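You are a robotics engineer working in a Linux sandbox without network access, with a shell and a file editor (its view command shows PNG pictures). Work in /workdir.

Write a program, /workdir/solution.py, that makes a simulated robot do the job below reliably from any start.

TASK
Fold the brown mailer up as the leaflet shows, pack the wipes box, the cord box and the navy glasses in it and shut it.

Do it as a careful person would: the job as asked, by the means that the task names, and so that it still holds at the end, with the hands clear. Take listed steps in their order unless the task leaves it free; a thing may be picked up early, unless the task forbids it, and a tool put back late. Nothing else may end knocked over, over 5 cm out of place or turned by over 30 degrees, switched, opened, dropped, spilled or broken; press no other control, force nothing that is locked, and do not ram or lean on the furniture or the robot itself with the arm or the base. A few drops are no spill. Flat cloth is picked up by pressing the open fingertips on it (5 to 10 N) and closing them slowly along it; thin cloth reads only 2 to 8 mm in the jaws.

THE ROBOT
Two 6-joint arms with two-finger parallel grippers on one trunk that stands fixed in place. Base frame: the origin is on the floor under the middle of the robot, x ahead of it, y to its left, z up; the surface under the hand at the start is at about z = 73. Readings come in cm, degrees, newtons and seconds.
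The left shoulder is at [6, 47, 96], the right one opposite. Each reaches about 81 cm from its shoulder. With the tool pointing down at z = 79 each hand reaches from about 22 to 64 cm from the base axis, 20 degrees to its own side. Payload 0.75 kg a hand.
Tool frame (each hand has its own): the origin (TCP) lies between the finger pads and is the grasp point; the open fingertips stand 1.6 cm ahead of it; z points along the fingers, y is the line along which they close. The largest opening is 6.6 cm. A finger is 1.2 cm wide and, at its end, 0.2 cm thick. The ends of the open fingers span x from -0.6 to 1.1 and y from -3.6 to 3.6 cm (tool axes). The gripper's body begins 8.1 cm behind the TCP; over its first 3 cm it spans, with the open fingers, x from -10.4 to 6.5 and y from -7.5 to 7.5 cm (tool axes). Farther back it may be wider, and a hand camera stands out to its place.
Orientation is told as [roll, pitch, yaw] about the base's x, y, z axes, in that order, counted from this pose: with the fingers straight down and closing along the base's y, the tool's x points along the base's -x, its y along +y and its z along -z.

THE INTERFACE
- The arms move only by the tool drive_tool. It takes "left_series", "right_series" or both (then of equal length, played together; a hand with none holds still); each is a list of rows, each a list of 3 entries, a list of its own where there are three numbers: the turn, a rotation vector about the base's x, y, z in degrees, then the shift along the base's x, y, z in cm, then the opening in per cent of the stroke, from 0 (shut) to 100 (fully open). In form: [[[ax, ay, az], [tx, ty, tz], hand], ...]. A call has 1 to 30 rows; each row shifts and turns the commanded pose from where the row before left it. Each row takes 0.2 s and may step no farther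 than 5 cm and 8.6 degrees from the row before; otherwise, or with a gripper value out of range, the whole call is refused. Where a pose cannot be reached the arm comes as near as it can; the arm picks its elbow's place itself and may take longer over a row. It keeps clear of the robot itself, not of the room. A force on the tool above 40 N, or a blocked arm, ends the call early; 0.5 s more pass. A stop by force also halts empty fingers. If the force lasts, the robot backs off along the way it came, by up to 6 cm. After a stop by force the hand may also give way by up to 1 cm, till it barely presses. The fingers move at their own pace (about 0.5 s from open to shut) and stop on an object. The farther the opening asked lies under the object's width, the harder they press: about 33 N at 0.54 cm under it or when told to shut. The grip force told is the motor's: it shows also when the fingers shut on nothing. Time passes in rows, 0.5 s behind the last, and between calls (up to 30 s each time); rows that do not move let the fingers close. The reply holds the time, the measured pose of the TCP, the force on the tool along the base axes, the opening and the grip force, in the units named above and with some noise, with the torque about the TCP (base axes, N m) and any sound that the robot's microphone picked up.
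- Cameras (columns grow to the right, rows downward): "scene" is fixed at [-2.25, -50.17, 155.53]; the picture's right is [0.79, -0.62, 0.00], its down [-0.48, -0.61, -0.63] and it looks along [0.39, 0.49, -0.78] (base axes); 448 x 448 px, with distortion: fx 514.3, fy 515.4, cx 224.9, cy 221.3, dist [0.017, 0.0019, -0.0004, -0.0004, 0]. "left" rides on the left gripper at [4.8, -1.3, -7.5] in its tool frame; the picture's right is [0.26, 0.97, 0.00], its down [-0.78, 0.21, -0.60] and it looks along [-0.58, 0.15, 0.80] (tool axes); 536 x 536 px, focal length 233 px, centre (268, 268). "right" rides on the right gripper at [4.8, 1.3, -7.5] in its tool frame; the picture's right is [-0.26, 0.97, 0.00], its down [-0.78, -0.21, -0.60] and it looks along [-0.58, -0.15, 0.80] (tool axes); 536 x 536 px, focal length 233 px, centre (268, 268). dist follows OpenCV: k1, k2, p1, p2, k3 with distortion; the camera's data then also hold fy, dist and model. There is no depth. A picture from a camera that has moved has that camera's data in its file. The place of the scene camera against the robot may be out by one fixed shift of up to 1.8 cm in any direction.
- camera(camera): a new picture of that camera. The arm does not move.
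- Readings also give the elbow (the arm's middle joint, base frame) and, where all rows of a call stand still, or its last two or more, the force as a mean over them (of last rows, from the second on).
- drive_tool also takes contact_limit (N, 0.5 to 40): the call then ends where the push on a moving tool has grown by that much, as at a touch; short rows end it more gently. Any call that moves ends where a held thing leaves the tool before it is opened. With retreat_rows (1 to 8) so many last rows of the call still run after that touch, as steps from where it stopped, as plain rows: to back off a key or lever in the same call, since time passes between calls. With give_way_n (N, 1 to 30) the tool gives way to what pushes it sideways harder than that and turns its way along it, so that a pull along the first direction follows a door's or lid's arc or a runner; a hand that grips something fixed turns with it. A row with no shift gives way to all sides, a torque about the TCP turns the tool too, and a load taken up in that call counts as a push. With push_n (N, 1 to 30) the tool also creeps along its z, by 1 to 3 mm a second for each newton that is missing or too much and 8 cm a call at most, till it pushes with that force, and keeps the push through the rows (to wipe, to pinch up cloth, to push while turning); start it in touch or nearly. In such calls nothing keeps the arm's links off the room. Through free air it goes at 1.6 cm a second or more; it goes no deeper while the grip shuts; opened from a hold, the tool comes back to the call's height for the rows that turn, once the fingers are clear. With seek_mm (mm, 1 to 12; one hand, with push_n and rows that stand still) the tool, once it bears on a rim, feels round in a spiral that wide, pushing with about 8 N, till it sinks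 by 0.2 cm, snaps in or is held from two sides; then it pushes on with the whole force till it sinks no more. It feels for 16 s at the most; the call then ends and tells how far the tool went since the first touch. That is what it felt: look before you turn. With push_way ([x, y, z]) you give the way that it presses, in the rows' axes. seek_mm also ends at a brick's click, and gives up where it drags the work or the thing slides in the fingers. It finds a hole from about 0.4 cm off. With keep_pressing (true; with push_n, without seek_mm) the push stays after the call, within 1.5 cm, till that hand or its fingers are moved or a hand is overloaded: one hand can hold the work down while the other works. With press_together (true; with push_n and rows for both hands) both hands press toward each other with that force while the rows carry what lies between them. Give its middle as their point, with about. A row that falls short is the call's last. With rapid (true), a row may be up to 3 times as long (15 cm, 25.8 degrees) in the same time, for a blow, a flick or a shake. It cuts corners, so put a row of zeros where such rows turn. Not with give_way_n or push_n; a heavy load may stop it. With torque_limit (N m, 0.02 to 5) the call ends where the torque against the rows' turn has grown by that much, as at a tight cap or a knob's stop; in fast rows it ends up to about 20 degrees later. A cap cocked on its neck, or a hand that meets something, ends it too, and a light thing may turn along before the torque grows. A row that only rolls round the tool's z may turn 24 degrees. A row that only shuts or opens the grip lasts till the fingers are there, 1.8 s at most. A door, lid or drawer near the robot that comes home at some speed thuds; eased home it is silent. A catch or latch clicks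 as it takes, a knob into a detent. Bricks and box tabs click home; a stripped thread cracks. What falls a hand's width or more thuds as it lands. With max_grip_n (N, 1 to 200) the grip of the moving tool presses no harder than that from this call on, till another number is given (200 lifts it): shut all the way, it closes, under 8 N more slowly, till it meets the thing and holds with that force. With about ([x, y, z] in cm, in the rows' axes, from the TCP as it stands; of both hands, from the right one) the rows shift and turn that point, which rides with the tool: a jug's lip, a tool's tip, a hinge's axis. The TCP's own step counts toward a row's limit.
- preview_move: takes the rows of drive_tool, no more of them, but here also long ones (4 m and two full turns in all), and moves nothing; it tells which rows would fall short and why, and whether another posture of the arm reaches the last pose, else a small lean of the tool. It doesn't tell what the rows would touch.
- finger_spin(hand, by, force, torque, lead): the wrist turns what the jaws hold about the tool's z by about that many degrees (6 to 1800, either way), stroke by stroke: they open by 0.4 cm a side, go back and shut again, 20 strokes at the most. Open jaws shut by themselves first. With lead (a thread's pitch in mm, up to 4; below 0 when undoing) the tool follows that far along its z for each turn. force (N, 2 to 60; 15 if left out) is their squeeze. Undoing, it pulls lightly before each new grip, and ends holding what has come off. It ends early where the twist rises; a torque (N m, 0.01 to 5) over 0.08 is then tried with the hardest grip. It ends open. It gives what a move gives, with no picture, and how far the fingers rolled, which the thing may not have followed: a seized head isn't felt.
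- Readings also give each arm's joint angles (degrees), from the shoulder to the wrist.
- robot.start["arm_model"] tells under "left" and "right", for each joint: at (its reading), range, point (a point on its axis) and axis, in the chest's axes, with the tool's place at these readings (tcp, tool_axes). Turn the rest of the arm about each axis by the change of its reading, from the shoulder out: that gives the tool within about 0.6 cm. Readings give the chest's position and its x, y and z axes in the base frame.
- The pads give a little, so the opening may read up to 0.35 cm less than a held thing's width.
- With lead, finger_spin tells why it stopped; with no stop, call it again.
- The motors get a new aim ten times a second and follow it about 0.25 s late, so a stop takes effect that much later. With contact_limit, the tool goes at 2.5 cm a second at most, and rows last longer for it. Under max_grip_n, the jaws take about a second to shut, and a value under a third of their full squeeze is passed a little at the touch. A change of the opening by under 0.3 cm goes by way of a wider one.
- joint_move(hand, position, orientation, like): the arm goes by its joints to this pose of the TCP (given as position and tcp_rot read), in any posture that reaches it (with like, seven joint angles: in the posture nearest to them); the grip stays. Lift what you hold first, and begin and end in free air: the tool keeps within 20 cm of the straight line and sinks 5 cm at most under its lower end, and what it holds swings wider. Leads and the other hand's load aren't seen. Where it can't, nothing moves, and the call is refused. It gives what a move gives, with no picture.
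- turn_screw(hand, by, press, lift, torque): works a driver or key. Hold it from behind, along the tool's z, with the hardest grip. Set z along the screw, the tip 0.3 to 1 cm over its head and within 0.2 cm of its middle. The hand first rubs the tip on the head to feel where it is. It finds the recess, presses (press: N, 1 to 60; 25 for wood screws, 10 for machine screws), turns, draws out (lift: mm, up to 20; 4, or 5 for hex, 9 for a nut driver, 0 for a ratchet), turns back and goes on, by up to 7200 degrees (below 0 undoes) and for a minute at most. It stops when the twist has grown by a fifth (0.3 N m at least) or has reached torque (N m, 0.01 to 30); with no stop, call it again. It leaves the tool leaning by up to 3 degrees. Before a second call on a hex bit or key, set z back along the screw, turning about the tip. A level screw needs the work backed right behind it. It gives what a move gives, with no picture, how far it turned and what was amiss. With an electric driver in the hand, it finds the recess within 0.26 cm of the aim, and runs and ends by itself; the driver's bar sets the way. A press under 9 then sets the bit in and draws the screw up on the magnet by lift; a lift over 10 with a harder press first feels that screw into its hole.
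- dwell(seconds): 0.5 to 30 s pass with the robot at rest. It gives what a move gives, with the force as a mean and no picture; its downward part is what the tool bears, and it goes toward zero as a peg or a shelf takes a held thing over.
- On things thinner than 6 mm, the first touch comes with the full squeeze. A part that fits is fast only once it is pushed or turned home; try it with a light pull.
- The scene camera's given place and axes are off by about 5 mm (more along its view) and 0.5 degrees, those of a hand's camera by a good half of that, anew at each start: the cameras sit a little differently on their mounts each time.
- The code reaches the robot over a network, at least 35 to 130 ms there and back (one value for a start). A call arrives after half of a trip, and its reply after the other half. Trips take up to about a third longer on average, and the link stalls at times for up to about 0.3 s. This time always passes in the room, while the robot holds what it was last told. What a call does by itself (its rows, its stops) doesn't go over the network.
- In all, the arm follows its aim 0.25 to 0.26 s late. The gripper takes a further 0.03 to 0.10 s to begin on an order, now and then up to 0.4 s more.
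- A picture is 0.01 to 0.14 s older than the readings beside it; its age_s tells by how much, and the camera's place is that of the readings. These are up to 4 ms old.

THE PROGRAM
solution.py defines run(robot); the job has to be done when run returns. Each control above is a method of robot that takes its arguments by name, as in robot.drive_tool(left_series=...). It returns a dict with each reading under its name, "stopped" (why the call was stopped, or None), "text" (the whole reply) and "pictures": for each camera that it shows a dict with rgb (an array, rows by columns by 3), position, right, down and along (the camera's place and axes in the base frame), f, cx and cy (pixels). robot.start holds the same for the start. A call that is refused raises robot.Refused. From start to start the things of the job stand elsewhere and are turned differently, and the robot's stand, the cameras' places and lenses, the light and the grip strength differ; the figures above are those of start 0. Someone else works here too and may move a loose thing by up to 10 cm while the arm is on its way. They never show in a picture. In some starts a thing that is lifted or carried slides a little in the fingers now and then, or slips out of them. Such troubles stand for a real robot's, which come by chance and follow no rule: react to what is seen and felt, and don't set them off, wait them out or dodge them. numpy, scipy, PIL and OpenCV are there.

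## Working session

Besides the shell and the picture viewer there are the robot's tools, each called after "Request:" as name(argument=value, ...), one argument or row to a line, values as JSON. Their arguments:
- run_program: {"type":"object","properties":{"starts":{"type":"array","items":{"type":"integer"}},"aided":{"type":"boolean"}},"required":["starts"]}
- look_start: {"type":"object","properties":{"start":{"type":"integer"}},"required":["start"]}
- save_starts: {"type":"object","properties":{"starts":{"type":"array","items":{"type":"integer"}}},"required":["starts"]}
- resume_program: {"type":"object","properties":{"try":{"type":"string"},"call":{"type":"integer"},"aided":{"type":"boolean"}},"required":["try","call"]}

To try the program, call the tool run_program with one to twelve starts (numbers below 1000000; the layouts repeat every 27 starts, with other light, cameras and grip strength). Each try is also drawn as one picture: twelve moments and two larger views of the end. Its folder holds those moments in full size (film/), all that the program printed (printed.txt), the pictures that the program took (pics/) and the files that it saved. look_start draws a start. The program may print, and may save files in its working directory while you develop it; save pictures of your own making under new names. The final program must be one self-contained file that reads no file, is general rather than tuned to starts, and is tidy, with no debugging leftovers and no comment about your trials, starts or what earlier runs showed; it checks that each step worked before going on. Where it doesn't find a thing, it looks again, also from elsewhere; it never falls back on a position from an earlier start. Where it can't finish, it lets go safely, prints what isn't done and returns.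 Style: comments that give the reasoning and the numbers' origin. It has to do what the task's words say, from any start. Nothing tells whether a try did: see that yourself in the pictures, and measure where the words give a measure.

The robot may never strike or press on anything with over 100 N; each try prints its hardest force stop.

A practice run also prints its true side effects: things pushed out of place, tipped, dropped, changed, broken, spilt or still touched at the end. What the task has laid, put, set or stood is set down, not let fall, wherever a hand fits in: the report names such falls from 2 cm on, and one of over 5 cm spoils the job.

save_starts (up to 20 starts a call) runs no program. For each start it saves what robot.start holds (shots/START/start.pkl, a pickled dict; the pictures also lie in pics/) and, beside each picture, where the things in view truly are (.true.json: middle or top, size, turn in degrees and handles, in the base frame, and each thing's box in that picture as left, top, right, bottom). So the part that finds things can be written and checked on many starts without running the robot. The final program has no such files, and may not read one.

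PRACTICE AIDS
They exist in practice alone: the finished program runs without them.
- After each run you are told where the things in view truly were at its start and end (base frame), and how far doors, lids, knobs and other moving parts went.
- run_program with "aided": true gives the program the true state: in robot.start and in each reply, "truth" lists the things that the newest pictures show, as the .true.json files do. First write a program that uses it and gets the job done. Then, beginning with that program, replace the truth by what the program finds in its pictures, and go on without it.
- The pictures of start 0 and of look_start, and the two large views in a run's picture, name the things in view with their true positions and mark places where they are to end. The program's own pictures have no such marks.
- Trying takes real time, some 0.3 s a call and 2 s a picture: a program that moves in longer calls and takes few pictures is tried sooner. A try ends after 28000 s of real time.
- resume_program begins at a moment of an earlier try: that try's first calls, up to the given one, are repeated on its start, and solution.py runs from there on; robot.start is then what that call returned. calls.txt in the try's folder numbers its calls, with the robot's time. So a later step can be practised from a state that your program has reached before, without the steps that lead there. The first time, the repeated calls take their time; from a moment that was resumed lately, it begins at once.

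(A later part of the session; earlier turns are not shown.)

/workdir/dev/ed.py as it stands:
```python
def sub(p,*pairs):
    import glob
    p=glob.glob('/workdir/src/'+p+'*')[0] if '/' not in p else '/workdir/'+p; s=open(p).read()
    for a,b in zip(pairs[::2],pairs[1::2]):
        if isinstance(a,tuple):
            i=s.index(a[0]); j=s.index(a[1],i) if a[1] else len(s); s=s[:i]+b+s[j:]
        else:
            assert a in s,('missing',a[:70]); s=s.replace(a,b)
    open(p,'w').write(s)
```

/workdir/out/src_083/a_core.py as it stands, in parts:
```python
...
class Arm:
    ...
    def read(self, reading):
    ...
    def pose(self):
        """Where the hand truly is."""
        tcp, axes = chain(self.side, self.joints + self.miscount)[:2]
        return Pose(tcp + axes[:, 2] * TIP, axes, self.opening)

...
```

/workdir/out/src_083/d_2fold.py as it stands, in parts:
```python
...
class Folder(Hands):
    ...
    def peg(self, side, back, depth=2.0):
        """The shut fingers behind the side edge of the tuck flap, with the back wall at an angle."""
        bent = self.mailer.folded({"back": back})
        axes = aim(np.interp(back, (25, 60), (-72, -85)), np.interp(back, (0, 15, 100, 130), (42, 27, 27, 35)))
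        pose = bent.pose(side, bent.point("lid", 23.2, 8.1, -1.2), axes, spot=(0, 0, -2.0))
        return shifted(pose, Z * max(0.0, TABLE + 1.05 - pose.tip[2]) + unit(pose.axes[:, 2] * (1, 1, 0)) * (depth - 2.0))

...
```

```bash
cd /workdir && python3 - <<'E'
exec(open('/workdir/dev/ed.py').read())
sub('d_2','TABLE + 1.05 - pose.tip[2]','TABLE + 1.15 - pose.tip[2]')
E
./mk e52 && cat dev/e52.py && cat dev/wrap.py | head -120; cp -r src out/src_084
```

```text
_survey=Job.survey
def survey(job):
    v=_survey(job); DEV_FRAME(job); return v
Job.survey=survey
def main(job,resumed):
    job.do()

# ================= dev only =================
import pickle, base64, zlib, traceback, time
np.set_printoptions(precision=2,suppress=True,linewidth=200)
class Spy:
    def __init__(s,robot,n0=0):
        s.r=robot; s.start=robot.start; s.Refused=robot.Refused; s.n=n0; s.log=[]; s.seen={}; s.true=None; s.shown=None; s.note(robot.start,'start'); s.job=None; s.states={}
        s.lines=[]; s.looks=[]; s.frame=None; s.t=0; s.steps=[]
    def note(s,r,kind):
        s.cur={q['name']:q for q in r.get('truth') or []}; s.seen.update(s.cur)
        if 'brown mailer' in s.cur or s.true: s.true=true_mailer(s.cur,s.true)
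        d=dict(r,kind=kind,n=s.n); d['pictures']={k:{**p,'rgb':None} for k,p in (r.get('pictures') or {}).items()}; s.log.append(d); return d
    def __getattr__(s,name):
        f=getattr(s.r,name)
        def g(**kw):
            r=f(**kw); s.n+=1; d=s.note(r,name); s.t=r.get('time_s',s.t)
            if s.job: d['goal']={k:tuple(a.goal) for k,a in s.job.arms.items()}
            if name!='camera':
                ex=[l[:170] for l in r['text'].split('\n') if not l.startswith(('left_','right_','chest','time_s')) and 'joints allow' not in l and 'stops so far' not in l]
                if ex: s.lines.append(f'  # {s.n} {ex}')
            return r
        return g
    def mine(s,c,yaw):
        t,m=s.frame; return rot_z(m[2]-t[2])@(vec(*c[:2],73)-vec(*t[:2],73))+vec(*m[:2],73),yaw+m[2]-t[2]
    def truth(s):
        if not s.true or not s.frame: return None
        c,y=s.mine(s.true.centre,s.true.yaw); return Mailer(*c[:2],y,s.true.angles)
    def save(s):
        pickle.dump(s.log,open('log.pkl','wb')); pickle.dump(s.states,open('states.pkl','wb')); pickle.dump((s.frame,s.looks),open('looks.pkl','wb')); open('rep.txt','w').write('\n'.join(s.lines)+'\n')
SPY=None
def flat(m): return m and (*m.centre[:2],m.yaw,dict(m.angles))
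def snap():
    j=SPY.job
    SPY.states[SPY.n]=zlib.compress(pickle.dumps(({k:{**a.__dict__,'goal':tuple(a.goal)} for k,a in j.arms.items()},flat(j.mailer),flat(SPY.true),SPY.frame,j.ground and j.ground.__dict__,
        {t.name:tuple(p) for t,p in j.places.items()},{k:v for k,v in j.__dict__.items() if k not in('rig','arms','mailer','ground','places','seen','source')})))
def restore(j):
    if 'STATE' not in globals(): return False
    A,M,T,SPY.frame,G,P,O=pickle.loads(zlib.decompress(base64.b64decode(STATE)))
    for k in A: j.arms[k].__dict__.update(A[k]); j.arms[k].goal=Pose(*j.arms[k].goal)
    j.mailer=j.seen=Mailer(*M); j.__dict__.update(O); j.places={t:Place(*P[t.name]) for t in THINGS if t.name in P}
    if T: SPY.true=true_mailer(SPY.cur,Mailer(*T))
    if G: j.ground=Ground.__new__(Ground); j.ground.__dict__.update(G)
    return True
def rep(tag,*sides):
    tag=re.sub(r"Thing\(name=|, size.*?berth.*?\)\)|, array\(\[\[(.|\n)*\]\].*\)(?=\))|np.float64|array|, <<run.*?0x\w+>",'',tag)
    m=SPY.job.mailer or Mailer(0,0,0); c,M=m.centre,m.axes; o=f'{SPY.n} {tag}:'
    if tag[:2] in('==','!!'): o=f'{SPY.n} {tag} t{SPY.t:.0f}'; SPY.steps.append(tag)
    snap()
    for k in sides:
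        a=SPY.job.arms[k]; p=a.pose()
        o+=f" {a.name[0]} p{((p.tip-c)@M).round(1)} e{((p.tip-a.goal.tip)@M).round(1)} F{(a.force@M).round().astype(int)} g{a.opening}"
    t=SPY.truth()
    if t:
        tilt=SPY.seen['brown mailer']['tilt']; s=SPY.shown; x=show(t,s)
        if s and np.linalg.norm(s.centre-t.centre)<.15 and abs(s.yaw-t.yaw)<.8: x=x[x.index(')')+1:]; t=Mailer(*s.centre[:2],s.yaw,t.angles)
        o+=' | '+x+(f' tilt{tilt}' if tilt else '')
        SPY.shown=t.folded({n:a for n,a in s.angles.items() if abs(a-t.angles[n])<=1.5}) if s else t
    SPY.lines.append(' '.join(o.split()).replace('[ ','['))
def DEV(l): SPY.lines.append(f"cal {len(l['traces'])} {len(l['agreeing'])}")
def DEV_FRAME(job):
    if SPY.true: SPY.frame=flat(SPY.true)[:3],flat(job.mailer)[:3]
    rep('calibrated')
def DEV_ROUTE(l):
    if l['least']>5: SPY.lines.append(f"  route risk {l['least']:.0f} {NAME[l['side']]}")
def DEV_THING(thing,place):
    o=f'{thing.name} at {place.foot[:2]} {place.yaw:.0f}'
    if thing.name in SPY.seen and SPY.frame:
        q=SPY.seen[thing.name]; c,y=SPY.mine(q['centre'],q['yaw']); o+=f' err {(place.foot-c)[:2]} {wrap(place.yaw-y,180):.0f}'
    SPY.lines.append(f'  {SPY.n} {o}')
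_view=Hands.view
def view(self,side):
    v=_view(self,side); v.n=SPY.n; return v
Hands.view=view
_track=globals().get('track'); CHEAT=False
def track(views,expected,before,*a,**k):
    t=SPY.truth(); t0=time.time(); m=t if CHEAT else _track(views,expected,before,*a,**k)
    SPY.looks.append(dict(n=SPY.n,views=[v.n for v in views],expected=flat(expected),before=flat(before),true=flat(t),found=flat(m),step=SPY.steps[-1:],a=a,k=k,tilt=SPY.seen.get('brown mailer',{}).get('tilt')))
    if CHEAT or not m: rep('look')
    elif t: rep(f'look fit{FIT[0]:.2f} err({(m.centre-t.centre)[0]:.1f},{(m.centre-t.centre)[1]:.1f},{m.yaw-t.yaw:.0f}) '+' '.join(f'{SHORT[n]}{m.angles[n]-t.angles[n]:+.0f}' for n in CREASES if abs(m.angles[n]-t.angles[n])>4))
    else: rep(f'look fit{FIT[0]:.2f} '+show(m,before))
    return m
def run(robot):
    global SPY
    SPY=Spy(robot,globals().get('N0',0)); job=SPY.job=Job(SPY); t0=time.time(); end='END'
    try: main(job,restore(job))
    except Trouble as e: end='ABORT '+str(e)
    except Exception: end='CRASH '+traceback.format_exc()[-300:]
    rep(end); SPY.save()
    print(end,f'{SPY.t:.0f}s real {time.time()-t0:.0f}s;',' '.join(x[3:] for x in SPY.steps if not x.endswith(' 0')).replace('an arm was stopped','!')[:300])
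FIT=[0]
def DEV_TRACK(l): FIT[0]=l['fit']
```

Request:
run_program(
  starts=[59,60,61,62,63,64,65,66,67,68,69,76],
  aided=true,
)

```text
start 59: the program ran to its end; ended at 1282 s after 629 calls; force stops 1, the hardest at 40 N; side effects: none; picture: runs/084_start59/film.png
truly, at the start (base frame, cm): brown mailer middle [33.8, 1.3, 73.1], turned -87.0 degrees; wipes box middle [56.7, -19.9, 73.8], turned 136.0 degrees; brown mailer inside top [34.2, 1.4, 73.3], turned -87.0 degrees; cord box middle [57.9, 21.3, 73.8], turned 0.0 degrees; navy glasses middle [33.9, -26.8, 74.3], turned -11.0 degrees; brown mailer left back ear middle [41.3, 13.5, 73.1], turned to 0.0 degrees (shut 90.0, open 0.0); brown mailer left outer wall middle [33.1, 14.3, 73.1], turned to -0.0 degrees (shut 90.0, open 0.0); brown mailer left wall top middle [32.9, 17.8, 73.1], turned to -0.0 degrees (shut 90.0, open 0.0); brown mailer left lid wing middle [49.6, 13.2, 73.1], turned to 0.0 degrees (shut 90.0, open 0.0); brown mailer back wall middle [42.1, 1.8, 73.1], turned to -0.0 degrees (shut 90.0, open 0.0); brown mailer left inner wall middle [32.7, 21.2, 73.1], turned to -0.0 degrees (shut 90.0, open 0.0); brown mailer lid middle [50.2, 2.2, 73.1], turned to -0.0 degrees (shut 90.0, open 0.0); brown mailer left front ear middle [25.0, 12.6, 73.1], turned to -0.0 degrees (shut 90.0, open 0.0); brown mailer front wall middle [25.5, 0.9, 73.1], turned to -0.0 degrees (shut 90.0, open 0.0); brown mailer right outer wall middle [34.5, -11.6, 73.1], turned to -0.0 degrees (shut 90.0, open 0.0); brown mailer right wall top middle [34.7, -15.1, 73.1], turned to -0.0 degrees (shut 90.0, open 0.0)
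truly, at the end (base frame, cm): brown mailer left wall top middle [40.5, 8.6, 79.4], turned to 94.9 degrees (shut 90.0, open 0.0); brown mailer right wall top middle [39.9, -10.4, 79.4], turned to 94.3 degrees (shut 90.0, open 0.0); brown mailer left outer wall middle [40.5, 8.9, 76.3], turned to 89.6 degrees (shut 90.0, open 0.0); brown mailer left lid wing middle [40.6, 7.5, 76.9], turned to 96.3 degrees (shut 90.0, open 0.0); brown mailer left inner wall middle [40.5, 8.2, 76.3], turned to 84.4 degrees (shut 90.0, open 0.0); brown mailer right outer wall middle [39.8, -10.8, 76.3], turned to 89.6 degrees (shut 90.0, open 0.0); brown mailer right lid wing middle [40.0, -9.1, 77.0], turned to 103.0 degrees (shut 90.0, open 0.0); brown mailer right inner wall middle [39.9, -10.0, 76.3], turned to 85.0 degrees (shut 90.0, open 0.0); brown mailer lid middle [40.2, -0.9, 79.2], turned to 91.4 degrees (shut 90.0, open 0.0); brown mailer tuck flap middle [35.3, -0.8, 76.2], turned to 88.1 degrees (shut 90.0, open 0.0); brown mailer front wall middle [34.8, -0.7, 76.3], turned to 86.9 degrees (shut 90.0, open 0.0); brown mailer back wall middle [45.2, -1.1, 76.3], turned to 91.2 degrees (shut 90.0, open 0.0); sun stick middle [31.3, -41.5, 74.2], turned -94.0 degrees; orange sunglasses middle [39.6, -44.9, 73.9], turned -87.0 degrees; blue tray middle [54.5, -45.0, 74.7], turned -90.0 degrees; strap tin middle [31.3, -51.5, 74.0], turned -90.0 degrees
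truly, parts that move: brown mailer left back ear turns from 90 (shut) to 0 (open) degrees: 0 at the start, -76 to 156 on the way, 89.5 at the end; brown mailer left outer wall turns from 90 (shut) to 0 (open) degrees: -0 at the start, -0.8 to 90.3 on the way, 89.6 at the end; brown mailer left wall top turns from 90 (shut) to 0 (open) degrees: -0 at the start, -1.1 to 98.9 on the way, 94.9 at the end; brown mailer left lid wing turns from 90 (shut) to 0 (open) degrees: 0 at the start, -0.4 to 172 on the way, 96.3 at the end; brown mailer back wall turns from 90 (shut) to 0 (open) degrees: -0 at the start, -0 to 162 on the way, 91.2 at the end; brown mailer left inner wall turns from 90 (shut) to 0 (open) degrees: -0 at the start, -0.3 to 109.6 on the way, 84.4 at the end; brown mailer lid turns from 90 (shut) to 0 (open) degrees: -0 at the start, -46.9 to 91.5 on the way, 91.4 at the end; brown mailer left front ear turns from 90 (shut) to 0 (open) degrees: -0 at the start, -75.8 to 172 on the way, 89.4 at the end
END 1282s real 2241s; halted the mailer has been pushed away raise_front(-1,) 1 the wipes box is no longer where it was pack('wipes box',) 1

start 60: the program ran to its end; ended at 1311 s after 651 calls; force stops 0; side effects: none; picture: runs/084_start60/film.png
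truly, at the start (base frame, cm): brown mailer middle [33.1, 7.9, 73.1], turned -111.0 degrees; wipes box middle [52.9, -18.6, 73.8], turned 24.0 degrees; brown mailer inside top [33.5, 7.7, 73.3], turned -111.0 degrees; cord box middle [54.8, 22.9, 73.8], turned 107.0 degrees; navy glasses middle [29.0, -20.0, 74.3], turned 15.0 degrees; brown mailer left outer wall middle [37.8, 20.0, 73.1], turned to -0.0 degrees (shut 90.0, open 0.0); brown mailer left wall top middle [39.0, 23.2, 73.1], turned to -0.0 degrees (shut 90.0, open 0.0); brown mailer left front ear middle [29.7, 21.8, 73.1], turned to -0.0 degrees (shut 90.0, open 0.0); brown mailer left inner wall middle [40.2, 26.4, 73.1], turned to -0.0 degrees (shut 90.0, open 0.0); navy glasses right temple middle [28.3, -19.2, 73.8], turned to 87.6 degrees (shut 88.0, open 0.0); navy glasses left temple middle [29.2, -19.0, 73.2], turned to 85.0 degrees (shut 85.0, open 0.0); brown mailer right inner wall middle [25.9, -10.7, 73.1], turned to -0.0 degrees (shut 90.0, open 0.0); brown mailer right wall top middle [27.1, -7.5, 73.1], turned to -0.0 degrees (shut 90.0, open 0.0); brown mailer left back ear middle [44.9, 15.9, 73.1], turned to 0.0 degrees (shut 90.0, open 0.0); brown mailer right back ear middle [36.5, -6.1, 73.1], turned to 0.0 degrees (shut 90.0, open 0.0); brown mailer right outer wall middle [28.4, -4.3, 73.1], turned to -0.0 degrees (shut 90.0, open 0.0)
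truly, at the end (base frame, cm): brown mailer right wall top middle [39.3, -4.6, 79.4], turned to 92.9 degrees (shut 90.0, open 0.0); brown mailer left wall top middle [38.8, 14.5, 79.4], turned to 92.6 degrees (shut 90.0, open 0.0); brown mailer right outer wall middle [39.3, -4.9, 76.3], turned to 89.6 degrees (shut 90.0, open 0.0); brown mailer right lid wing middle [39.4, -3.2, 77.0], turned to 103.0 degrees (shut 90.0, open 0.0); brown mailer left outer wall middle [38.8, 14.8, 76.3], turned to 89.6 degrees (shut 90.0, open 0.0); brown mailer right inner wall middle [39.3, -4.2, 76.4], turned to 86.4 degrees (shut 90.0, open 0.0); brown mailer left lid wing middle [39.0, 13.5, 76.9], turned to 94.4 degrees (shut 90.0, open 0.0); brown mailer left inner wall middle [38.8, 14.1, 76.4], turned to 86.8 degrees (shut 90.0, open 0.0); brown mailer lid middle [39.1, 5.0, 79.2], turned to 91.4 degrees (shut 90.0, open 0.0); brown mailer tuck flap middle [34.1, 4.8, 76.2], turned to 88.1 degrees (shut 90.0, open 0.0); brown mailer front wall middle [33.7, 4.8, 76.3], turned to 87.1 degrees (shut 90.0, open 0.0); brown mailer back wall middle [44.1, 5.1, 76.3], turned to 91.2 degrees (shut 90.0, open 0.0); sun stick middle [26.3, -36.5, 74.2], turned -94.0 degrees; orange sunglasses middle [34.6, -39.9, 73.9], turned -87.0 degrees; blue tray middle [49.5, -40.0, 74.7], turned -90.0 degrees; leaflet middle [74.4, 8.1, 86.3], turned -93.0 degrees
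truly, parts that move: brown mailer left outer wall turns from 90 (shut) to 0 (open) degrees: -0 at the start, -0.1 to 90.3 on the way, 89.6 at the end; brown mailer left wall top turns from 90 (shut) to 0 (open) degrees: -0 at the start, -0.1 to 98.9 on the way, 92.6 at the end; brown mailer left front ear turns from 90 (shut) to 0 (open) degrees: -0 at the start, -77.2 to 172 on the way, 89.5 at the end; brown mailer left inner wall turns from 90 (shut) to 0 (open) degrees: -0 at the start, -0 to 109.2 on the way, 86.8 at the end; navy glasses right temple turns from 88 (shut) to 0 (open) degrees: 87.6 at the start, 87.5 to 87.7 on the way, 87.6 at the end; navy glasses left temple turns from 85 (shut) to 0 (open) degrees: 85 at the start, 84.7 to 85 on the way, 85 at the end; brown mailer right inner wall turns from 90 (shut) to 0 (open) degrees: -0 at the start, -0.5 to 109.2 on the way, 86.4 at the end; brown mailer right wall top turns from 90 (shut) to 0 (open) degrees: -0 at the start, -1 to 98.7 on the way, 92.9 at the end
END 1310s real 2175s; ! pack('wipes box',) 1 pack('wipes box',) 2

start 61: the program ran to its end; ended at 1219 s after 589 calls; force stops 0; side effects: none; picture: runs/084_start61/film.png
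truly, at the start (base frame, cm): brown mailer middle [36.9, 0.6, 73.1], turned -86.0 degrees; wipes box middle [55.8, -18.5, 73.8], turned 157.0 degrees; brown mailer inside top [37.3, 0.6, 73.3], turned -86.0 degrees; cord box middle [47.9, 25.5, 73.8], turned 55.0 degrees; navy glasses middle [28.9, -30.7, 74.3], turned 6.0 degrees; brown mailer left outer wall middle [36.0, 13.6, 73.1], turned to -0.0 degrees (shut 90.0, open 0.0); brown mailer left wall top middle [35.8, 17.0, 73.1], turned to -0.0 degrees (shut 90.0, open 0.0); brown mailer left front ear middle [28.0, 11.8, 73.1], turned to -0.0 degrees (shut 90.0, open 0.0); brown mailer left inner wall middle [35.6, 20.4, 73.1], turned to -0.0 degrees (shut 90.0, open 0.0); brown mailer left back ear middle [44.3, 12.8, 73.1], turned to 0.0 degrees (shut 90.0, open 0.0); brown mailer right inner wall middle [38.1, -19.3, 73.1], turned to -0.0 degrees (shut 90.0, open 0.0); brown mailer front wall middle [28.6, 0.1, 73.1], turned to 0.0 degrees (shut 90.0, open 0.0); brown mailer right wall top middle [37.9, -15.9, 73.1], turned to -0.0 degrees (shut 90.0, open 0.0); brown mailer right outer wall middle [37.7, -12.4, 73.1], turned to -0.0 degrees (shut 90.0, open 0.0); navy glasses right temple middle [28.2, -29.9, 73.8], turned to 87.6 degrees (shut 88.0, open 0.0); brown mailer back wall middle [45.2, 1.1, 73.1], turned to -0.0 degrees (shut 90.0, open 0.0)
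truly, at the end (base frame, cm): brown mailer right wall top middle [40.3, -9.0, 79.4], turned to 91.6 degrees (shut 90.0, open 0.0); brown mailer left wall top middle [39.8, 10.0, 79.4], turned to 94.1 degrees (shut 90.0, open 0.0); brown mailer right outer wall middle [40.3, -9.3, 76.3], turned to 89.6 degrees (shut 90.0, open 0.0); brown mailer right lid wing middle [40.4, -7.6, 77.0], turned to 103.0 degrees (shut 90.0, open 0.0); brown mailer right front ear middle [37.2, -9.1, 76.3], turned to 89.4 degrees (shut 90.0, open 0.0); brown mailer left outer wall middle [39.8, 10.4, 76.3], turned to 89.6 degrees (shut 90.0, open 0.0); brown mailer right inner wall middle [40.3, -8.6, 76.4], turned to 87.7 degrees (shut 90.0, open 0.0); brown mailer left lid wing middle [40.0, 8.9, 76.9], turned to 97.8 degrees (shut 90.0, open 0.0); brown mailer left inner wall middle [39.8, 9.7, 76.3], turned to 85.2 degrees (shut 90.0, open 0.0); brown mailer left front ear middle [36.7, 9.9, 76.3], turned to 89.4 degrees (shut 90.0, open 0.0); brown mailer lid middle [40.1, 0.5, 79.2], turned to 91.4 degrees (shut 90.0, open 0.0); brown mailer tuck flap middle [35.2, 0.4, 76.2], turned to 88.1 degrees (shut 90.0, open 0.0); brown mailer front wall middle [34.7, 0.4, 76.3], turned to 85.8 degrees (shut 90.0, open 0.0); brown mailer back wall middle [45.1, 0.7, 76.3], turned to 91.2 degrees (shut 90.0, open 0.0); leaflet middle [74.7, 8.4, 86.3], turned -88.0 degrees; orange sunglasses middle [34.6, -49.9, 73.9], turned -87.0 degrees
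truly, parts that move: brown mailer left outer wall turns from 90 (shut) to 0 (open) degrees: -0 at the start, -0.1 to 90.3 on the way, 89.6 at the end; brown mailer left wall top turns from 90 (shut) to 0 (open) degrees: -0 at the start, -0 to 98.4 on the way, 94.1 at the end; brown mailer left front ear turns from 90 (shut) to 0 (open) degrees: -0 at the start, -74.1 to 172 on the way, 89.4 at the end; brown mailer left inner wall turns from 90 (shut) to 0 (open) degrees: -0 at the start, -0 to 110 on the way, 85.2 at the end; brown mailer left back ear turns from 90 (shut) to 0 (open) degrees: 0 at the start, -76 to 164.4 on the way, 89.5 at the end; brown mailer right inner wall turns from 90 (shut) to 0 (open) degrees: -0 at the start, -0 to 109.7 on the way, 87.7 at the end; brown mailer front wall turns from 90 (shut) to 0 (open) degrees: 0 at the start, 0 to 160 on the way, 85.8 at the end; brown mailer right wall top turns from 90 (shut) to 0 (open) degrees: -0 at the start, -1.2 to 99.2 on the way, 91.6 at the end
END 1218s real 2070s; pack('wipes box',) 1

start 62: the program ran to its end; ended at 1194 s after 571 calls; force stops 0; side effects: none; picture: runs/084_start62/film.png
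truly, at the start (base frame, cm): brown mailer middle [30.4, -3.4, 73.1], turned -73.0 degrees; wipes box middle [55.4, -19.9, 73.8], turned 40.0 degrees; brown mailer inside top [30.7, -3.3, 73.3], turned -73.0 degrees; cord box middle [46.8, 27.8, 73.8], turned 165.0 degrees; navy glasses middle [40.0, -29.7, 74.3], turned 19.0 degrees; brown mailer left lid wing middle [42.9, 11.9, 73.1], turned to 0.0 degrees (shut 90.0, open 0.0); navy glasses right temple middle [39.2, -29.0, 73.8], turned to 87.6 degrees (shut 88.0, open 0.0); brown mailer left back ear middle [34.7, 10.2, 73.1], turned to 0.0 degrees (shut 90.0, open 0.0); brown mailer right inner wall middle [36.2, -22.4, 73.1], turned to -0.0 degrees (shut 90.0, open 0.0); navy glasses left temple middle [40.1, -28.7, 73.2], turned to 85.0 degrees (shut 85.0, open 0.0); brown mailer right wall top middle [35.2, -19.2, 73.1], turned to -0.0 degrees (shut 90.0, open 0.0); brown mailer right outer wall middle [34.2, -15.8, 73.1], turned to -0.0 degrees (shut 90.0, open 0.0); brown mailer lid middle [46.1, 1.4, 73.1], turned to -0.0 degrees (shut 90.0, open 0.0); brown mailer left outer wall middle [26.6, 9.0, 73.1], turned to -0.0 degrees (shut 90.0, open 0.0); brown mailer left wall top middle [25.5, 12.4, 73.1], turned to -0.0 degrees (shut 90.0, open 0.0); brown mailer back wall middle [38.3, -1.0, 73.1], turned to -0.0 degrees (shut 90.0, open 0.0)
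truly, at the end (base frame, cm): brown mailer left wall top middle [39.8, 11.8, 79.4], turned to 94.9 degrees (shut 90.0, open 0.0); brown mailer right wall top middle [40.3, -7.2, 79.4], turned to 94.2 degrees (shut 90.0, open 0.0); brown mailer left outer wall middle [39.8, 12.2, 76.3], turned to 89.6 degrees (shut 90.0, open 0.0); brown mailer left lid wing middle [40.0, 10.8, 76.9], turned to 96.2 degrees (shut 90.0, open 0.0); brown mailer right outer wall middle [40.4, -7.5, 76.3], turned to 89.6 degrees (shut 90.0, open 0.0); brown mailer left inner wall middle [39.8, 11.4, 76.3], turned to 84.5 degrees (shut 90.0, open 0.0); brown mailer right lid wing middle [40.5, -5.9, 77.0], turned to 103.0 degrees (shut 90.0, open 0.0); brown mailer right inner wall middle [40.3, -6.8, 76.3], turned to 85.1 degrees (shut 90.0, open 0.0); brown mailer lid middle [40.1, 2.3, 79.2], turned to 91.4 degrees (shut 90.0, open 0.0); brown mailer back wall middle [45.2, 2.5, 76.3], turned to 91.2 degrees (shut 90.0, open 0.0); brown mailer tuck flap middle [35.2, 2.2, 76.2], turned to 88.1 degrees (shut 90.0, open 0.0); brown mailer front wall middle [34.8, 2.2, 76.3], turned to 87.6 degrees (shut 90.0, open 0.0); sun stick middle [26.3, -46.5, 74.2], turned -94.0 degrees; orange sunglasses middle [34.6, -49.9, 73.9], turned -87.0 degrees; leaflet middle [74.1, 0.7, 86.3], turned -96.0 degrees; blue tray middle [49.5, -50.0, 74.7], turned -90.0 degrees
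truly, parts that move: brown mailer left lid wing turns from 90 (shut) to 0 (open) degrees: 0 at the start, -0.1 to 172 on the way, 96.2 at the end; navy glasses right temple turns from 88 (shut) to 0 (open) degrees: 87.6 at the start, 87.5 to 87.7 on the way, 87.6 at the end; brown mailer left back ear turns from 90 (shut) to 0 (open) degrees: 0 at the start, -75.6 to 162 on the way, 89.5 at the end; brown mailer right inner wall turns from 90 (shut) to 0 (open) degrees: -0 at the start, -0 to 109.5 on the way, 85.1 at the end; navy glasses left temple turns from 85 (shut) to 0 (open) degrees: 85 at the start, 84.7 to 85 on the way, 85 at the end; brown mailer right wall top turns from 90 (shut) to 0 (open) degrees: -0 at the start, -1.2 to 98.5 on the way, 94.2 at the end; brown mailer right outer wall turns from 90 (shut) to 0 (open) degrees: -0 at the start, -0.4 to 90.3 on the way, 89.6 at the end; brown mailer lid turns from 90 (shut) to 0 (open) degrees: -0 at the start, -47.2 to 91.5 on the way, 91.4 at the end
END 1194s real 2047s; the wipes box is no longer where it was pack('wipes box',) 1

start 63: the program ran to its end; ended at 1186 s after 574 calls; force stops 0; side effects: none; picture: runs/084_start63/film.png
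truly, at the start (base frame, cm): brown mailer middle [33.6, 11.9, 73.1], turned -87.0 degrees; wipes box middle [62.7, -22.3, 73.8], turned 90.0 degrees; brown mailer inside top [34.0, 11.9, 73.3], turned -87.0 degrees; cord box middle [46.2, 36.0, 73.8], turned -56.0 degrees; navy glasses middle [46.8, -15.2, 74.3], turned 19.0 degrees; brown mailer left back ear middle [41.1, 24.1, 73.1], turned to 0.0 degrees (shut 90.0, open 0.0); brown mailer left lid wing middle [49.4, 23.8, 73.1], turned to 0.0 degrees (shut 90.0, open 0.0); brown mailer left inner wall middle [32.5, 31.7, 73.1], turned to -0.0 degrees (shut 90.0, open 0.0); brown mailer left wall top middle [32.7, 28.3, 73.1], turned to -0.0 degrees (shut 90.0, open 0.0); brown mailer right inner wall middle [34.7, -8.0, 73.1], turned to -0.0 degrees (shut 90.0, open 0.0); brown mailer left outer wall middle [32.9, 24.9, 73.1], turned to -0.0 degrees (shut 90.0, open 0.0); brown mailer right wall top middle [34.5, -4.6, 73.1], turned to -0.0 degrees (shut 90.0, open 0.0); brown mailer right outer wall middle [34.3, -1.1, 73.1], turned to -0.0 degrees (shut 90.0, open 0.0); navy glasses right temple middle [46.0, -14.6, 73.8], turned to 87.6 degrees (shut 88.0, open 0.0); brown mailer right front ear middle [26.1, -0.3, 73.1], turned to -0.0 degrees (shut 90.0, open 0.0); brown mailer right back ear middle [42.4, 0.6, 73.1], turned to 0.0 degrees (shut 90.0, open 0.0)
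truly, at the end (base frame, cm): brown mailer right wall top middle [40.2, -5.2, 79.5], turned to 88.9 degrees (shut 90.0, open 0.0); brown mailer left wall top middle [39.2, 13.8, 79.4], turned to 93.9 degrees (shut 90.0, open 0.0); brown mailer right outer wall middle [40.2, -5.5, 76.3], turned to 89.6 degrees (shut 90.0, open 0.0); brown mailer left outer wall middle [39.1, 14.2, 76.3], turned to 89.6 degrees (shut 90.0, open 0.0); brown mailer right front ear middle [37.1, -5.3, 76.3], turned to 89.4 degrees (shut 90.0, open 0.0); brown mailer right lid wing middle [40.2, -3.8, 77.0], turned to 103.0 degrees (shut 90.0, open 0.0); brown mailer right inner wall middle [40.1, -4.8, 76.4], turned to 90.5 degrees (shut 90.0, open 0.0); brown mailer left lid wing middle [39.4, 12.7, 76.9], turned to 96.7 degrees (shut 90.0, open 0.0); brown mailer left inner wall middle [39.2, 13.4, 76.3], turned to 85.4 degrees (shut 90.0, open 0.0); brown mailer lid middle [39.7, 4.3, 79.2], turned to 91.4 degrees (shut 90.0, open 0.0); brown mailer front wall middle [34.3, 4.0, 76.3], turned to 86.7 degrees (shut 90.0, open 0.0); brown mailer tuck flap middle [34.8, 4.1, 76.2], turned to 88.1 degrees (shut 90.0, open 0.0); brown mailer back wall middle [44.7, 4.6, 76.3], turned to 91.2 degrees (shut 90.0, open 0.0); sun stick middle [31.3, -36.5, 74.2], turned -94.0 degrees; orange sunglasses middle [39.6, -39.9, 73.9], turned -87.0 degrees; blue tray middle [54.6, -40.2, 74.7], turned -89.0 degrees
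truly, parts that move: brown mailer left back ear turns from 90 (shut) to 0 (open) degrees: 0 at the start, -75.4 to 161.5 on the way, 89.5 at the end; brown mailer left lid wing turns from 90 (shut) to 0 (open) degrees: 0 at the start, -0.1 to 172 on the way, 96.7 at the end; brown mailer left inner wall turns from 90 (shut) to 0 (open) degrees: -0 at the start, -0 to 109.6 on the way, 85.4 at the end; brown mailer left wall top turns from 90 (shut) to 0 (open) degrees: -0 at the start, -0.1 to 98.4 on the way, 93.9 at the end; brown mailer right inner wall turns from 90 (shut) to 0 (open) degrees: -0 at the start, -0 to 110.1 on the way, 90.5 at the end; brown mailer left outer wall turns from 90 (shut) to 0 (open) degrees: -0 at the start, -0.1 to 90.3 on the way, 89.6 at the end; brown mailer right wall top turns from 90 (shut) to 0 (open) degrees: -0 at the start, -1.1 to 98.4 on the way, 88.9 at the end; brown mailer right outer wall turns from 90 (shut) to 0 (open) degrees: -0 at the start, -0.2 to 90 on the way, 89.6 at the end
END 1186s real 2047s;

start 64: the program ran to its end; ended at 1349 s after 670 calls; force stops 0; side effects: none; picture: runs/084_start64/film.png
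truly, at the start (base frame, cm): brown mailer middle [36.7, 7.7, 73.1], turned -77.0 degrees; wipes box middle [51.0, -13.2, 73.8], turned -22.0 degrees; brown mailer inside top [37.1, 7.8, 73.3], turned -77.0 degrees; cord box middle [57.3, 25.1, 73.8], turned -134.0 degrees; navy glasses middle [36.4, -24.9, 74.3], turned -1.0 degrees; brown mailer left outer wall middle [33.8, 20.4, 73.1], turned to -0.0 degrees (shut 90.0, open 0.0); brown mailer left back ear middle [42.0, 21.0, 73.1], turned to 0.0 degrees (shut 90.0, open 0.0); brown mailer left wall top middle [33.0, 23.8, 73.1], turned to -0.0 degrees (shut 90.0, open 0.0); brown mailer back wall middle [44.8, 9.6, 73.1], turned to -0.0 degrees (shut 90.0, open 0.0); brown mailer left front ear middle [26.1, 17.3, 73.1], turned to -0.0 degrees (shut 90.0, open 0.0); brown mailer left inner wall middle [32.2, 27.1, 73.1], turned to -0.0 degrees (shut 90.0, open 0.0); brown mailer left lid wing middle [50.2, 22.1, 73.1], turned to 0.0 degrees (shut 90.0, open 0.0); navy glasses right temple middle [35.9, -24.0, 73.8], turned to 87.6 degrees (shut 88.0, open 0.0); brown mailer right inner wall middle [41.2, -11.7, 73.1], turned to -0.0 degrees (shut 90.0, open 0.0); brown mailer right front ear middle [31.4, -5.6, 73.1], turned to -0.0 degrees (shut 90.0, open 0.0); brown mailer right wall top middle [40.4, -8.4, 73.1], turned to -0.0 degrees (shut 90.0, open 0.0)
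truly, at the end (base frame, cm): brown mailer left wall top middle [40.2, 15.7, 79.4], turned to 93.8 degrees (shut 90.0, open 0.0); brown mailer right wall top middle [42.0, -3.3, 79.5], turned to 88.0 degrees (shut 90.0, open 0.0); brown mailer left outer wall middle [40.2, 16.0, 76.3], turned to 89.6 degrees (shut 90.0, open 0.0); brown mailer left lid wing middle [40.5, 14.6, 76.9], turned to 96.6 degrees (shut 90.0, open 0.0); brown mailer right outer wall middle [42.1, -3.6, 76.3], turned to 89.6 degrees (shut 90.0, open 0.0); brown mailer left inner wall middle [40.3, 15.3, 76.3], turned to 85.5 degrees (shut 90.0, open 0.0); brown mailer right lid wing middle [42.1, -1.9, 77.0], turned to 103.0 degrees (shut 90.0, open 0.0); brown mailer right inner wall middle [42.0, -2.9, 76.4], turned to 91.3 degrees (shut 90.0, open 0.0); brown mailer lid middle [41.2, 6.2, 79.2], turned to 91.4 degrees (shut 90.0, open 0.0); brown mailer front wall middle [35.9, 5.7, 76.3], turned to 87.4 degrees (shut 90.0, open 0.0); brown mailer tuck flap middle [36.3, 5.7, 76.2], turned to 88.1 degrees (shut 90.0, open 0.0); brown mailer back wall middle [46.2, 6.7, 76.3], turned to 91.2 degrees (shut 90.0, open 0.0); leaflet middle [74.9, -1.3, 86.3], turned -97.0 degrees; sun stick middle [26.3, -46.5, 74.2], turned -94.0 degrees; orange sunglasses middle [34.6, -49.9, 73.9], turned -87.0 degrees; blue tray middle [49.5, -50.0, 74.7], turned -90.0 degrees
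truly, parts that move: brown mailer left outer wall turns from 90 (shut) to 0 (open) degrees: -0 at the start, -0.1 to 90.3 on the way, 89.6 at the end; brown mailer left back ear turns from 90 (shut) to 0 (open) degrees: 0 at the start, -76.4 to 164.1 on the way, 89.5 at the end; brown mailer left wall top turns from 90 (shut) to 0 (open) degrees: -0 at the start, -1 to 98.4 on the way, 93.8 at the end; brown mailer back wall turns from 90 (shut) to 0 (open) degrees: -0 at the start, -0 to 162.1 on the way, 91.2 at the end; brown mailer left front ear turns from 90 (shut) to 0 (open) degrees: -0 at the start, -74.9 to 172 on the way, 89.5 at the end; brown mailer left inner wall turns from 90 (shut) to 0 (open) degrees: -0 at the start, -0.1 to 109.5 on the way, 85.5 at the end; brown mailer left lid wing turns from 90 (shut) to 0 (open) degrees: 0 at the start, 0 to 172 on the way, 96.6 at the end; navy glasses right temple turns from 88 (shut) to 0 (open) degrees: 87.6 at the start, 87.5 to 87.6 on the way, 87.6 at the end
END 1349s real 2324s; ! pack('wipes box',) 1 ! pack('wipes box',) 2 pack('wipes box',) 3

start 65: the program ran to its end; ended at 1201 s after 559 calls; force stops 0; side effects: none; picture: runs/084_start65/film.png
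truly, at the start (base frame, cm): brown mailer middle [33.2, -4.8, 73.1], turned -96.0 degrees; wipes box middle [50.6, -30.5, 73.8], turned 26.0 degrees; brown mailer inside top [33.6, -4.8, 73.3], turned -96.0 degrees; cord box middle [65.1, 10.6, 73.8], turned 89.0 degrees; navy glasses middle [34.5, -35.0, 74.3], turned 31.0 degrees; brown mailer left outer wall middle [34.6, 8.2, 73.1], turned to -0.0 degrees (shut 90.0, open 0.0); navy glasses right temple middle [33.6, -34.5, 73.8], turned to 87.6 degrees (shut 88.0, open 0.0); brown mailer left wall top middle [34.9, 11.6, 73.1], turned to -0.0 degrees (shut 90.0, open 0.0); navy glasses left temple middle [34.4, -34.0, 73.2], turned to 85.0 degrees (shut 85.0, open 0.0); brown mailer left back ear middle [42.6, 6.1, 73.1], turned to 0.0 degrees (shut 90.0, open 0.0); brown mailer left front ear middle [26.3, 7.8, 73.1], turned to -0.0 degrees (shut 90.0, open 0.0); brown mailer left inner wall middle [35.3, 15.0, 73.1], turned to -0.0 degrees (shut 90.0, open 0.0); brown mailer back wall middle [41.5, -5.6, 73.1], turned to -0.0 degrees (shut 90.0, open 0.0); brown mailer front wall middle [25.0, -3.9, 73.1], turned to -0.0 degrees (shut 90.0, open 0.0); brown mailer right inner wall middle [31.2, -24.6, 73.1], turned to -0.0 degrees (shut 90.0, open 0.0); brown mailer left lid wing middle [50.7, 4.5, 73.1], turned to 0.0 degrees (shut 90.0, open 0.0)
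truly, at the end (base frame, cm): brown mailer right wall top middle [39.9, -5.2, 79.4], turned to 93.0 degrees (shut 90.0, open 0.0); brown mailer left wall top middle [38.7, 13.8, 79.4], turned to 93.2 degrees (shut 90.0, open 0.0); brown mailer right outer wall middle [39.9, -5.5, 76.3], turned to 89.6 degrees (shut 90.0, open 0.0); brown mailer left outer wall middle [38.7, 14.1, 76.3], turned to 89.6 degrees (shut 90.0, open 0.0); brown mailer right lid wing middle [39.9, -3.9, 77.0], turned to 102.9 degrees (shut 90.0, open 0.0); brown mailer right front ear middle [36.7, -5.4, 76.4], turned to 89.4 degrees (shut 90.0, open 0.0); brown mailer left lid wing middle [38.9, 12.7, 76.9], turned to 96.9 degrees (shut 90.0, open 0.0); brown mailer right inner wall middle [39.8, -4.8, 76.3], turned to 86.3 degrees (shut 90.0, open 0.0); brown mailer left inner wall middle [38.7, 13.4, 76.3], turned to 86.1 degrees (shut 90.0, open 0.0); brown mailer left front ear middle [35.5, 13.6, 76.4], turned to 89.4 degrees (shut 90.0, open 0.0); brown mailer lid middle [39.3, 4.3, 79.2], turned to 91.4 degrees (shut 90.0, open 0.0); brown mailer tuck flap middle [34.4, 4.0, 76.2], turned to 88.0 degrees (shut 90.0, open 0.0); brown mailer front wall middle [33.8, 4.0, 76.3], turned to 84.5 degrees (shut 90.0, open 0.0); brown mailer back wall middle [44.3, 4.6, 76.3], turned to 91.2 degrees (shut 90.0, open 0.0); sun stick middle [31.3, -51.5, 74.2], turned -94.0 degrees; leaflet middle [80.7, 0.4, 86.3], turned -87.0 degrees
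truly, parts that move: brown mailer left outer wall turns from 90 (shut) to 0 (open) degrees: -0 at the start, -0.1 to 90.4 on the way, 89.6 at the end; navy glasses right temple turns from 88 (shut) to 0 (open) degrees: 87.6 at the start, 87.4 to 87.7 on the way, 87.6 at the end; brown mailer left wall top turns from 90 (shut) to 0 (open) degrees: -0 at the start, -0.2 to 98.6 on the way, 93.2 at the end; navy glasses left temple turns from 85 (shut) to 0 (open) degrees: 85 at the start, 84.7 to 85 on the way, 85 at the end; brown mailer left back ear turns from 90 (shut) to 0 (open) degrees: 0 at the start, -74.4 to 161.2 on the way, 89.5 at the end; brown mailer left front ear turns from 90 (shut) to 0 (open) degrees: -0 at the start, -74.9 to 172 on the way, 89.4 at the end; brown mailer left inner wall turns from 90 (shut) to 0 (open) degrees: -0 at the start, -0.1 to 109.9 on the way, 86.1 at the end; brown mailer back wall turns from 90 (shut) to 0 (open) degrees: -0 at the start, -0 to 161.7 on the way, 91.2 at the end
END 1201s real 2150s;

start 66: the program ran to its end; ended at 1173 s after 563 calls; force stops 0; side effects: none; picture: runs/084_start66/film.png
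truly, at the start (base frame, cm): brown mailer middle [35.4, 0.9, 73.1], turned -66.0 degrees; wipes box middle [52.1, -28.9, 73.8], turned -30.0 degrees; brown mailer inside top [35.7, 1.0, 73.3], turned -66.0 degrees; cord box middle [53.8, 25.6, 73.8], turned 99.0 degrees; navy glasses middle [31.9, -32.9, 74.3], turned 4.0 degrees; brown mailer left outer wall middle [30.1, 12.8, 73.1], turned to -0.0 degrees (shut 90.0, open 0.0); brown mailer left wall top middle [28.7, 15.9, 73.1], turned to -0.0 degrees (shut 90.0, open 0.0); brown mailer left back ear middle [38.1, 14.9, 73.1], turned to 0.0 degrees (shut 90.0, open 0.0); brown mailer left front ear middle [23.2, 8.3, 73.1], turned to -0.0 degrees (shut 90.0, open 0.0); brown mailer left inner wall middle [27.3, 19.0, 73.1], turned to -0.0 degrees (shut 90.0, open 0.0); brown mailer back wall middle [43.0, 4.2, 73.1], turned to -0.0 degrees (shut 90.0, open 0.0); brown mailer front wall middle [27.8, -2.5, 73.1], turned to 0.0 degrees (shut 90.0, open 0.0); brown mailer left lid wing middle [45.9, 17.6, 73.1], turned to 0.0 degrees (shut 90.0, open 0.0); brown mailer right front ear middle [32.6, -13.2, 73.1], turned to -0.0 degrees (shut 90.0, open 0.0); brown mailer lid middle [50.4, 7.5, 73.1], turned to -0.0 degrees (shut 90.0, open 0.0); brown mailer right wall top middle [42.0, -14.2, 73.1], turned to -0.0 degrees (shut 90.0, open 0.0)
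truly, at the end (base frame, cm): brown mailer right wall top middle [38.5, -8.2, 79.4], turned to 94.2 degrees (shut 90.0, open 0.0); brown mailer left wall top middle [38.8, 10.8, 79.4], turned to 94.1 degrees (shut 90.0, open 0.0); brown mailer right outer wall middle [38.5, -8.5, 76.3], turned to 89.6 degrees (shut 90.0, open 0.0); brown mailer right lid wing middle [38.7, -6.9, 77.0], turned to 102.5 degrees (shut 90.0, open 0.0); brown mailer right inner wall middle [38.5, -7.8, 76.3], turned to 85.1 degrees (shut 90.0, open 0.0); brown mailer left outer wall middle [38.8, 11.2, 76.3], turned to 89.6 degrees (shut 90.0, open 0.0); brown mailer left lid wing middle [38.9, 10.0, 76.9], turned to 90.9 degrees (shut 90.0, open 0.0); brown mailer right front ear middle [35.4, -8.2, 76.3], turned to 89.4 degrees (shut 90.0, open 0.0); brown mailer left front ear middle [35.6, 10.9, 76.3], turned to 89.4 degrees (shut 90.0, open 0.0); brown mailer left inner wall middle [38.8, 10.4, 76.3], turned to 85.2 degrees (shut 90.0, open 0.0); brown mailer lid middle [38.7, 1.3, 79.2], turned to 91.4 degrees (shut 90.0, open 0.0); brown mailer back wall middle [43.7, 1.2, 76.3], turned to 91.2 degrees (shut 90.0, open 0.0); brown mailer tuck flap middle [33.8, 1.4, 76.2], turned to 88.0 degrees (shut 90.0, open 0.0); brown mailer front wall middle [33.2, 1.4, 76.3], turned to 84.8 degrees (shut 90.0, open 0.0); sun stick middle [26.3, -46.5, 74.2], turned -94.0 degrees; orange sunglasses middle [34.6, -49.9, 73.9], turned -87.0 degrees
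truly, parts that move: brown mailer left outer wall turns from 90 (shut) to 0 (open) degrees: -0 at the start, -0.1 to 90.4 on the way, 89.6 at the end; brown mailer left wall top turns from 90 (shut) to 0 (open) degrees: -0 at the start, -1.2 to 99.8 on the way, 94.1 at the end; brown mailer left back ear turns from 90 (shut) to 0 (open) degrees: 0 at the start, -75.6 to 162.5 on the way, 89.5 at the end; brown mailer left front ear turns from 90 (shut) to 0 (open) degrees: -0 at the start, -76.8 to 172 on the way, 89.4 at the end; brown mailer left inner wall turns from 90 (shut) to 0 (open) degrees: -0 at the start, -0 to 109.6 on the way, 85.2 at the end; brown mailer back wall turns from 90 (shut) to 0 (open) degrees: -0 at the start, -0 to 162 on the way, 91.2 at the end; brown mailer front wall turns from 90 (shut) to 0 (open) degrees: 0 at the start, 0 to 160.8 on the way, 84.8 at the end; brown mailer left lid wing turns from 90 (shut) to 0 (open) degrees: 0 at the start, 0 to 172 on the way, 90.9 at the end
END 1173s real 2019s;

start 67: the program ran to its end; ended at 400 s after 190 calls; force stops 0; side effects: order box left roll is still touched; order box left inner is still touched; picture: runs/084_start67/film.png
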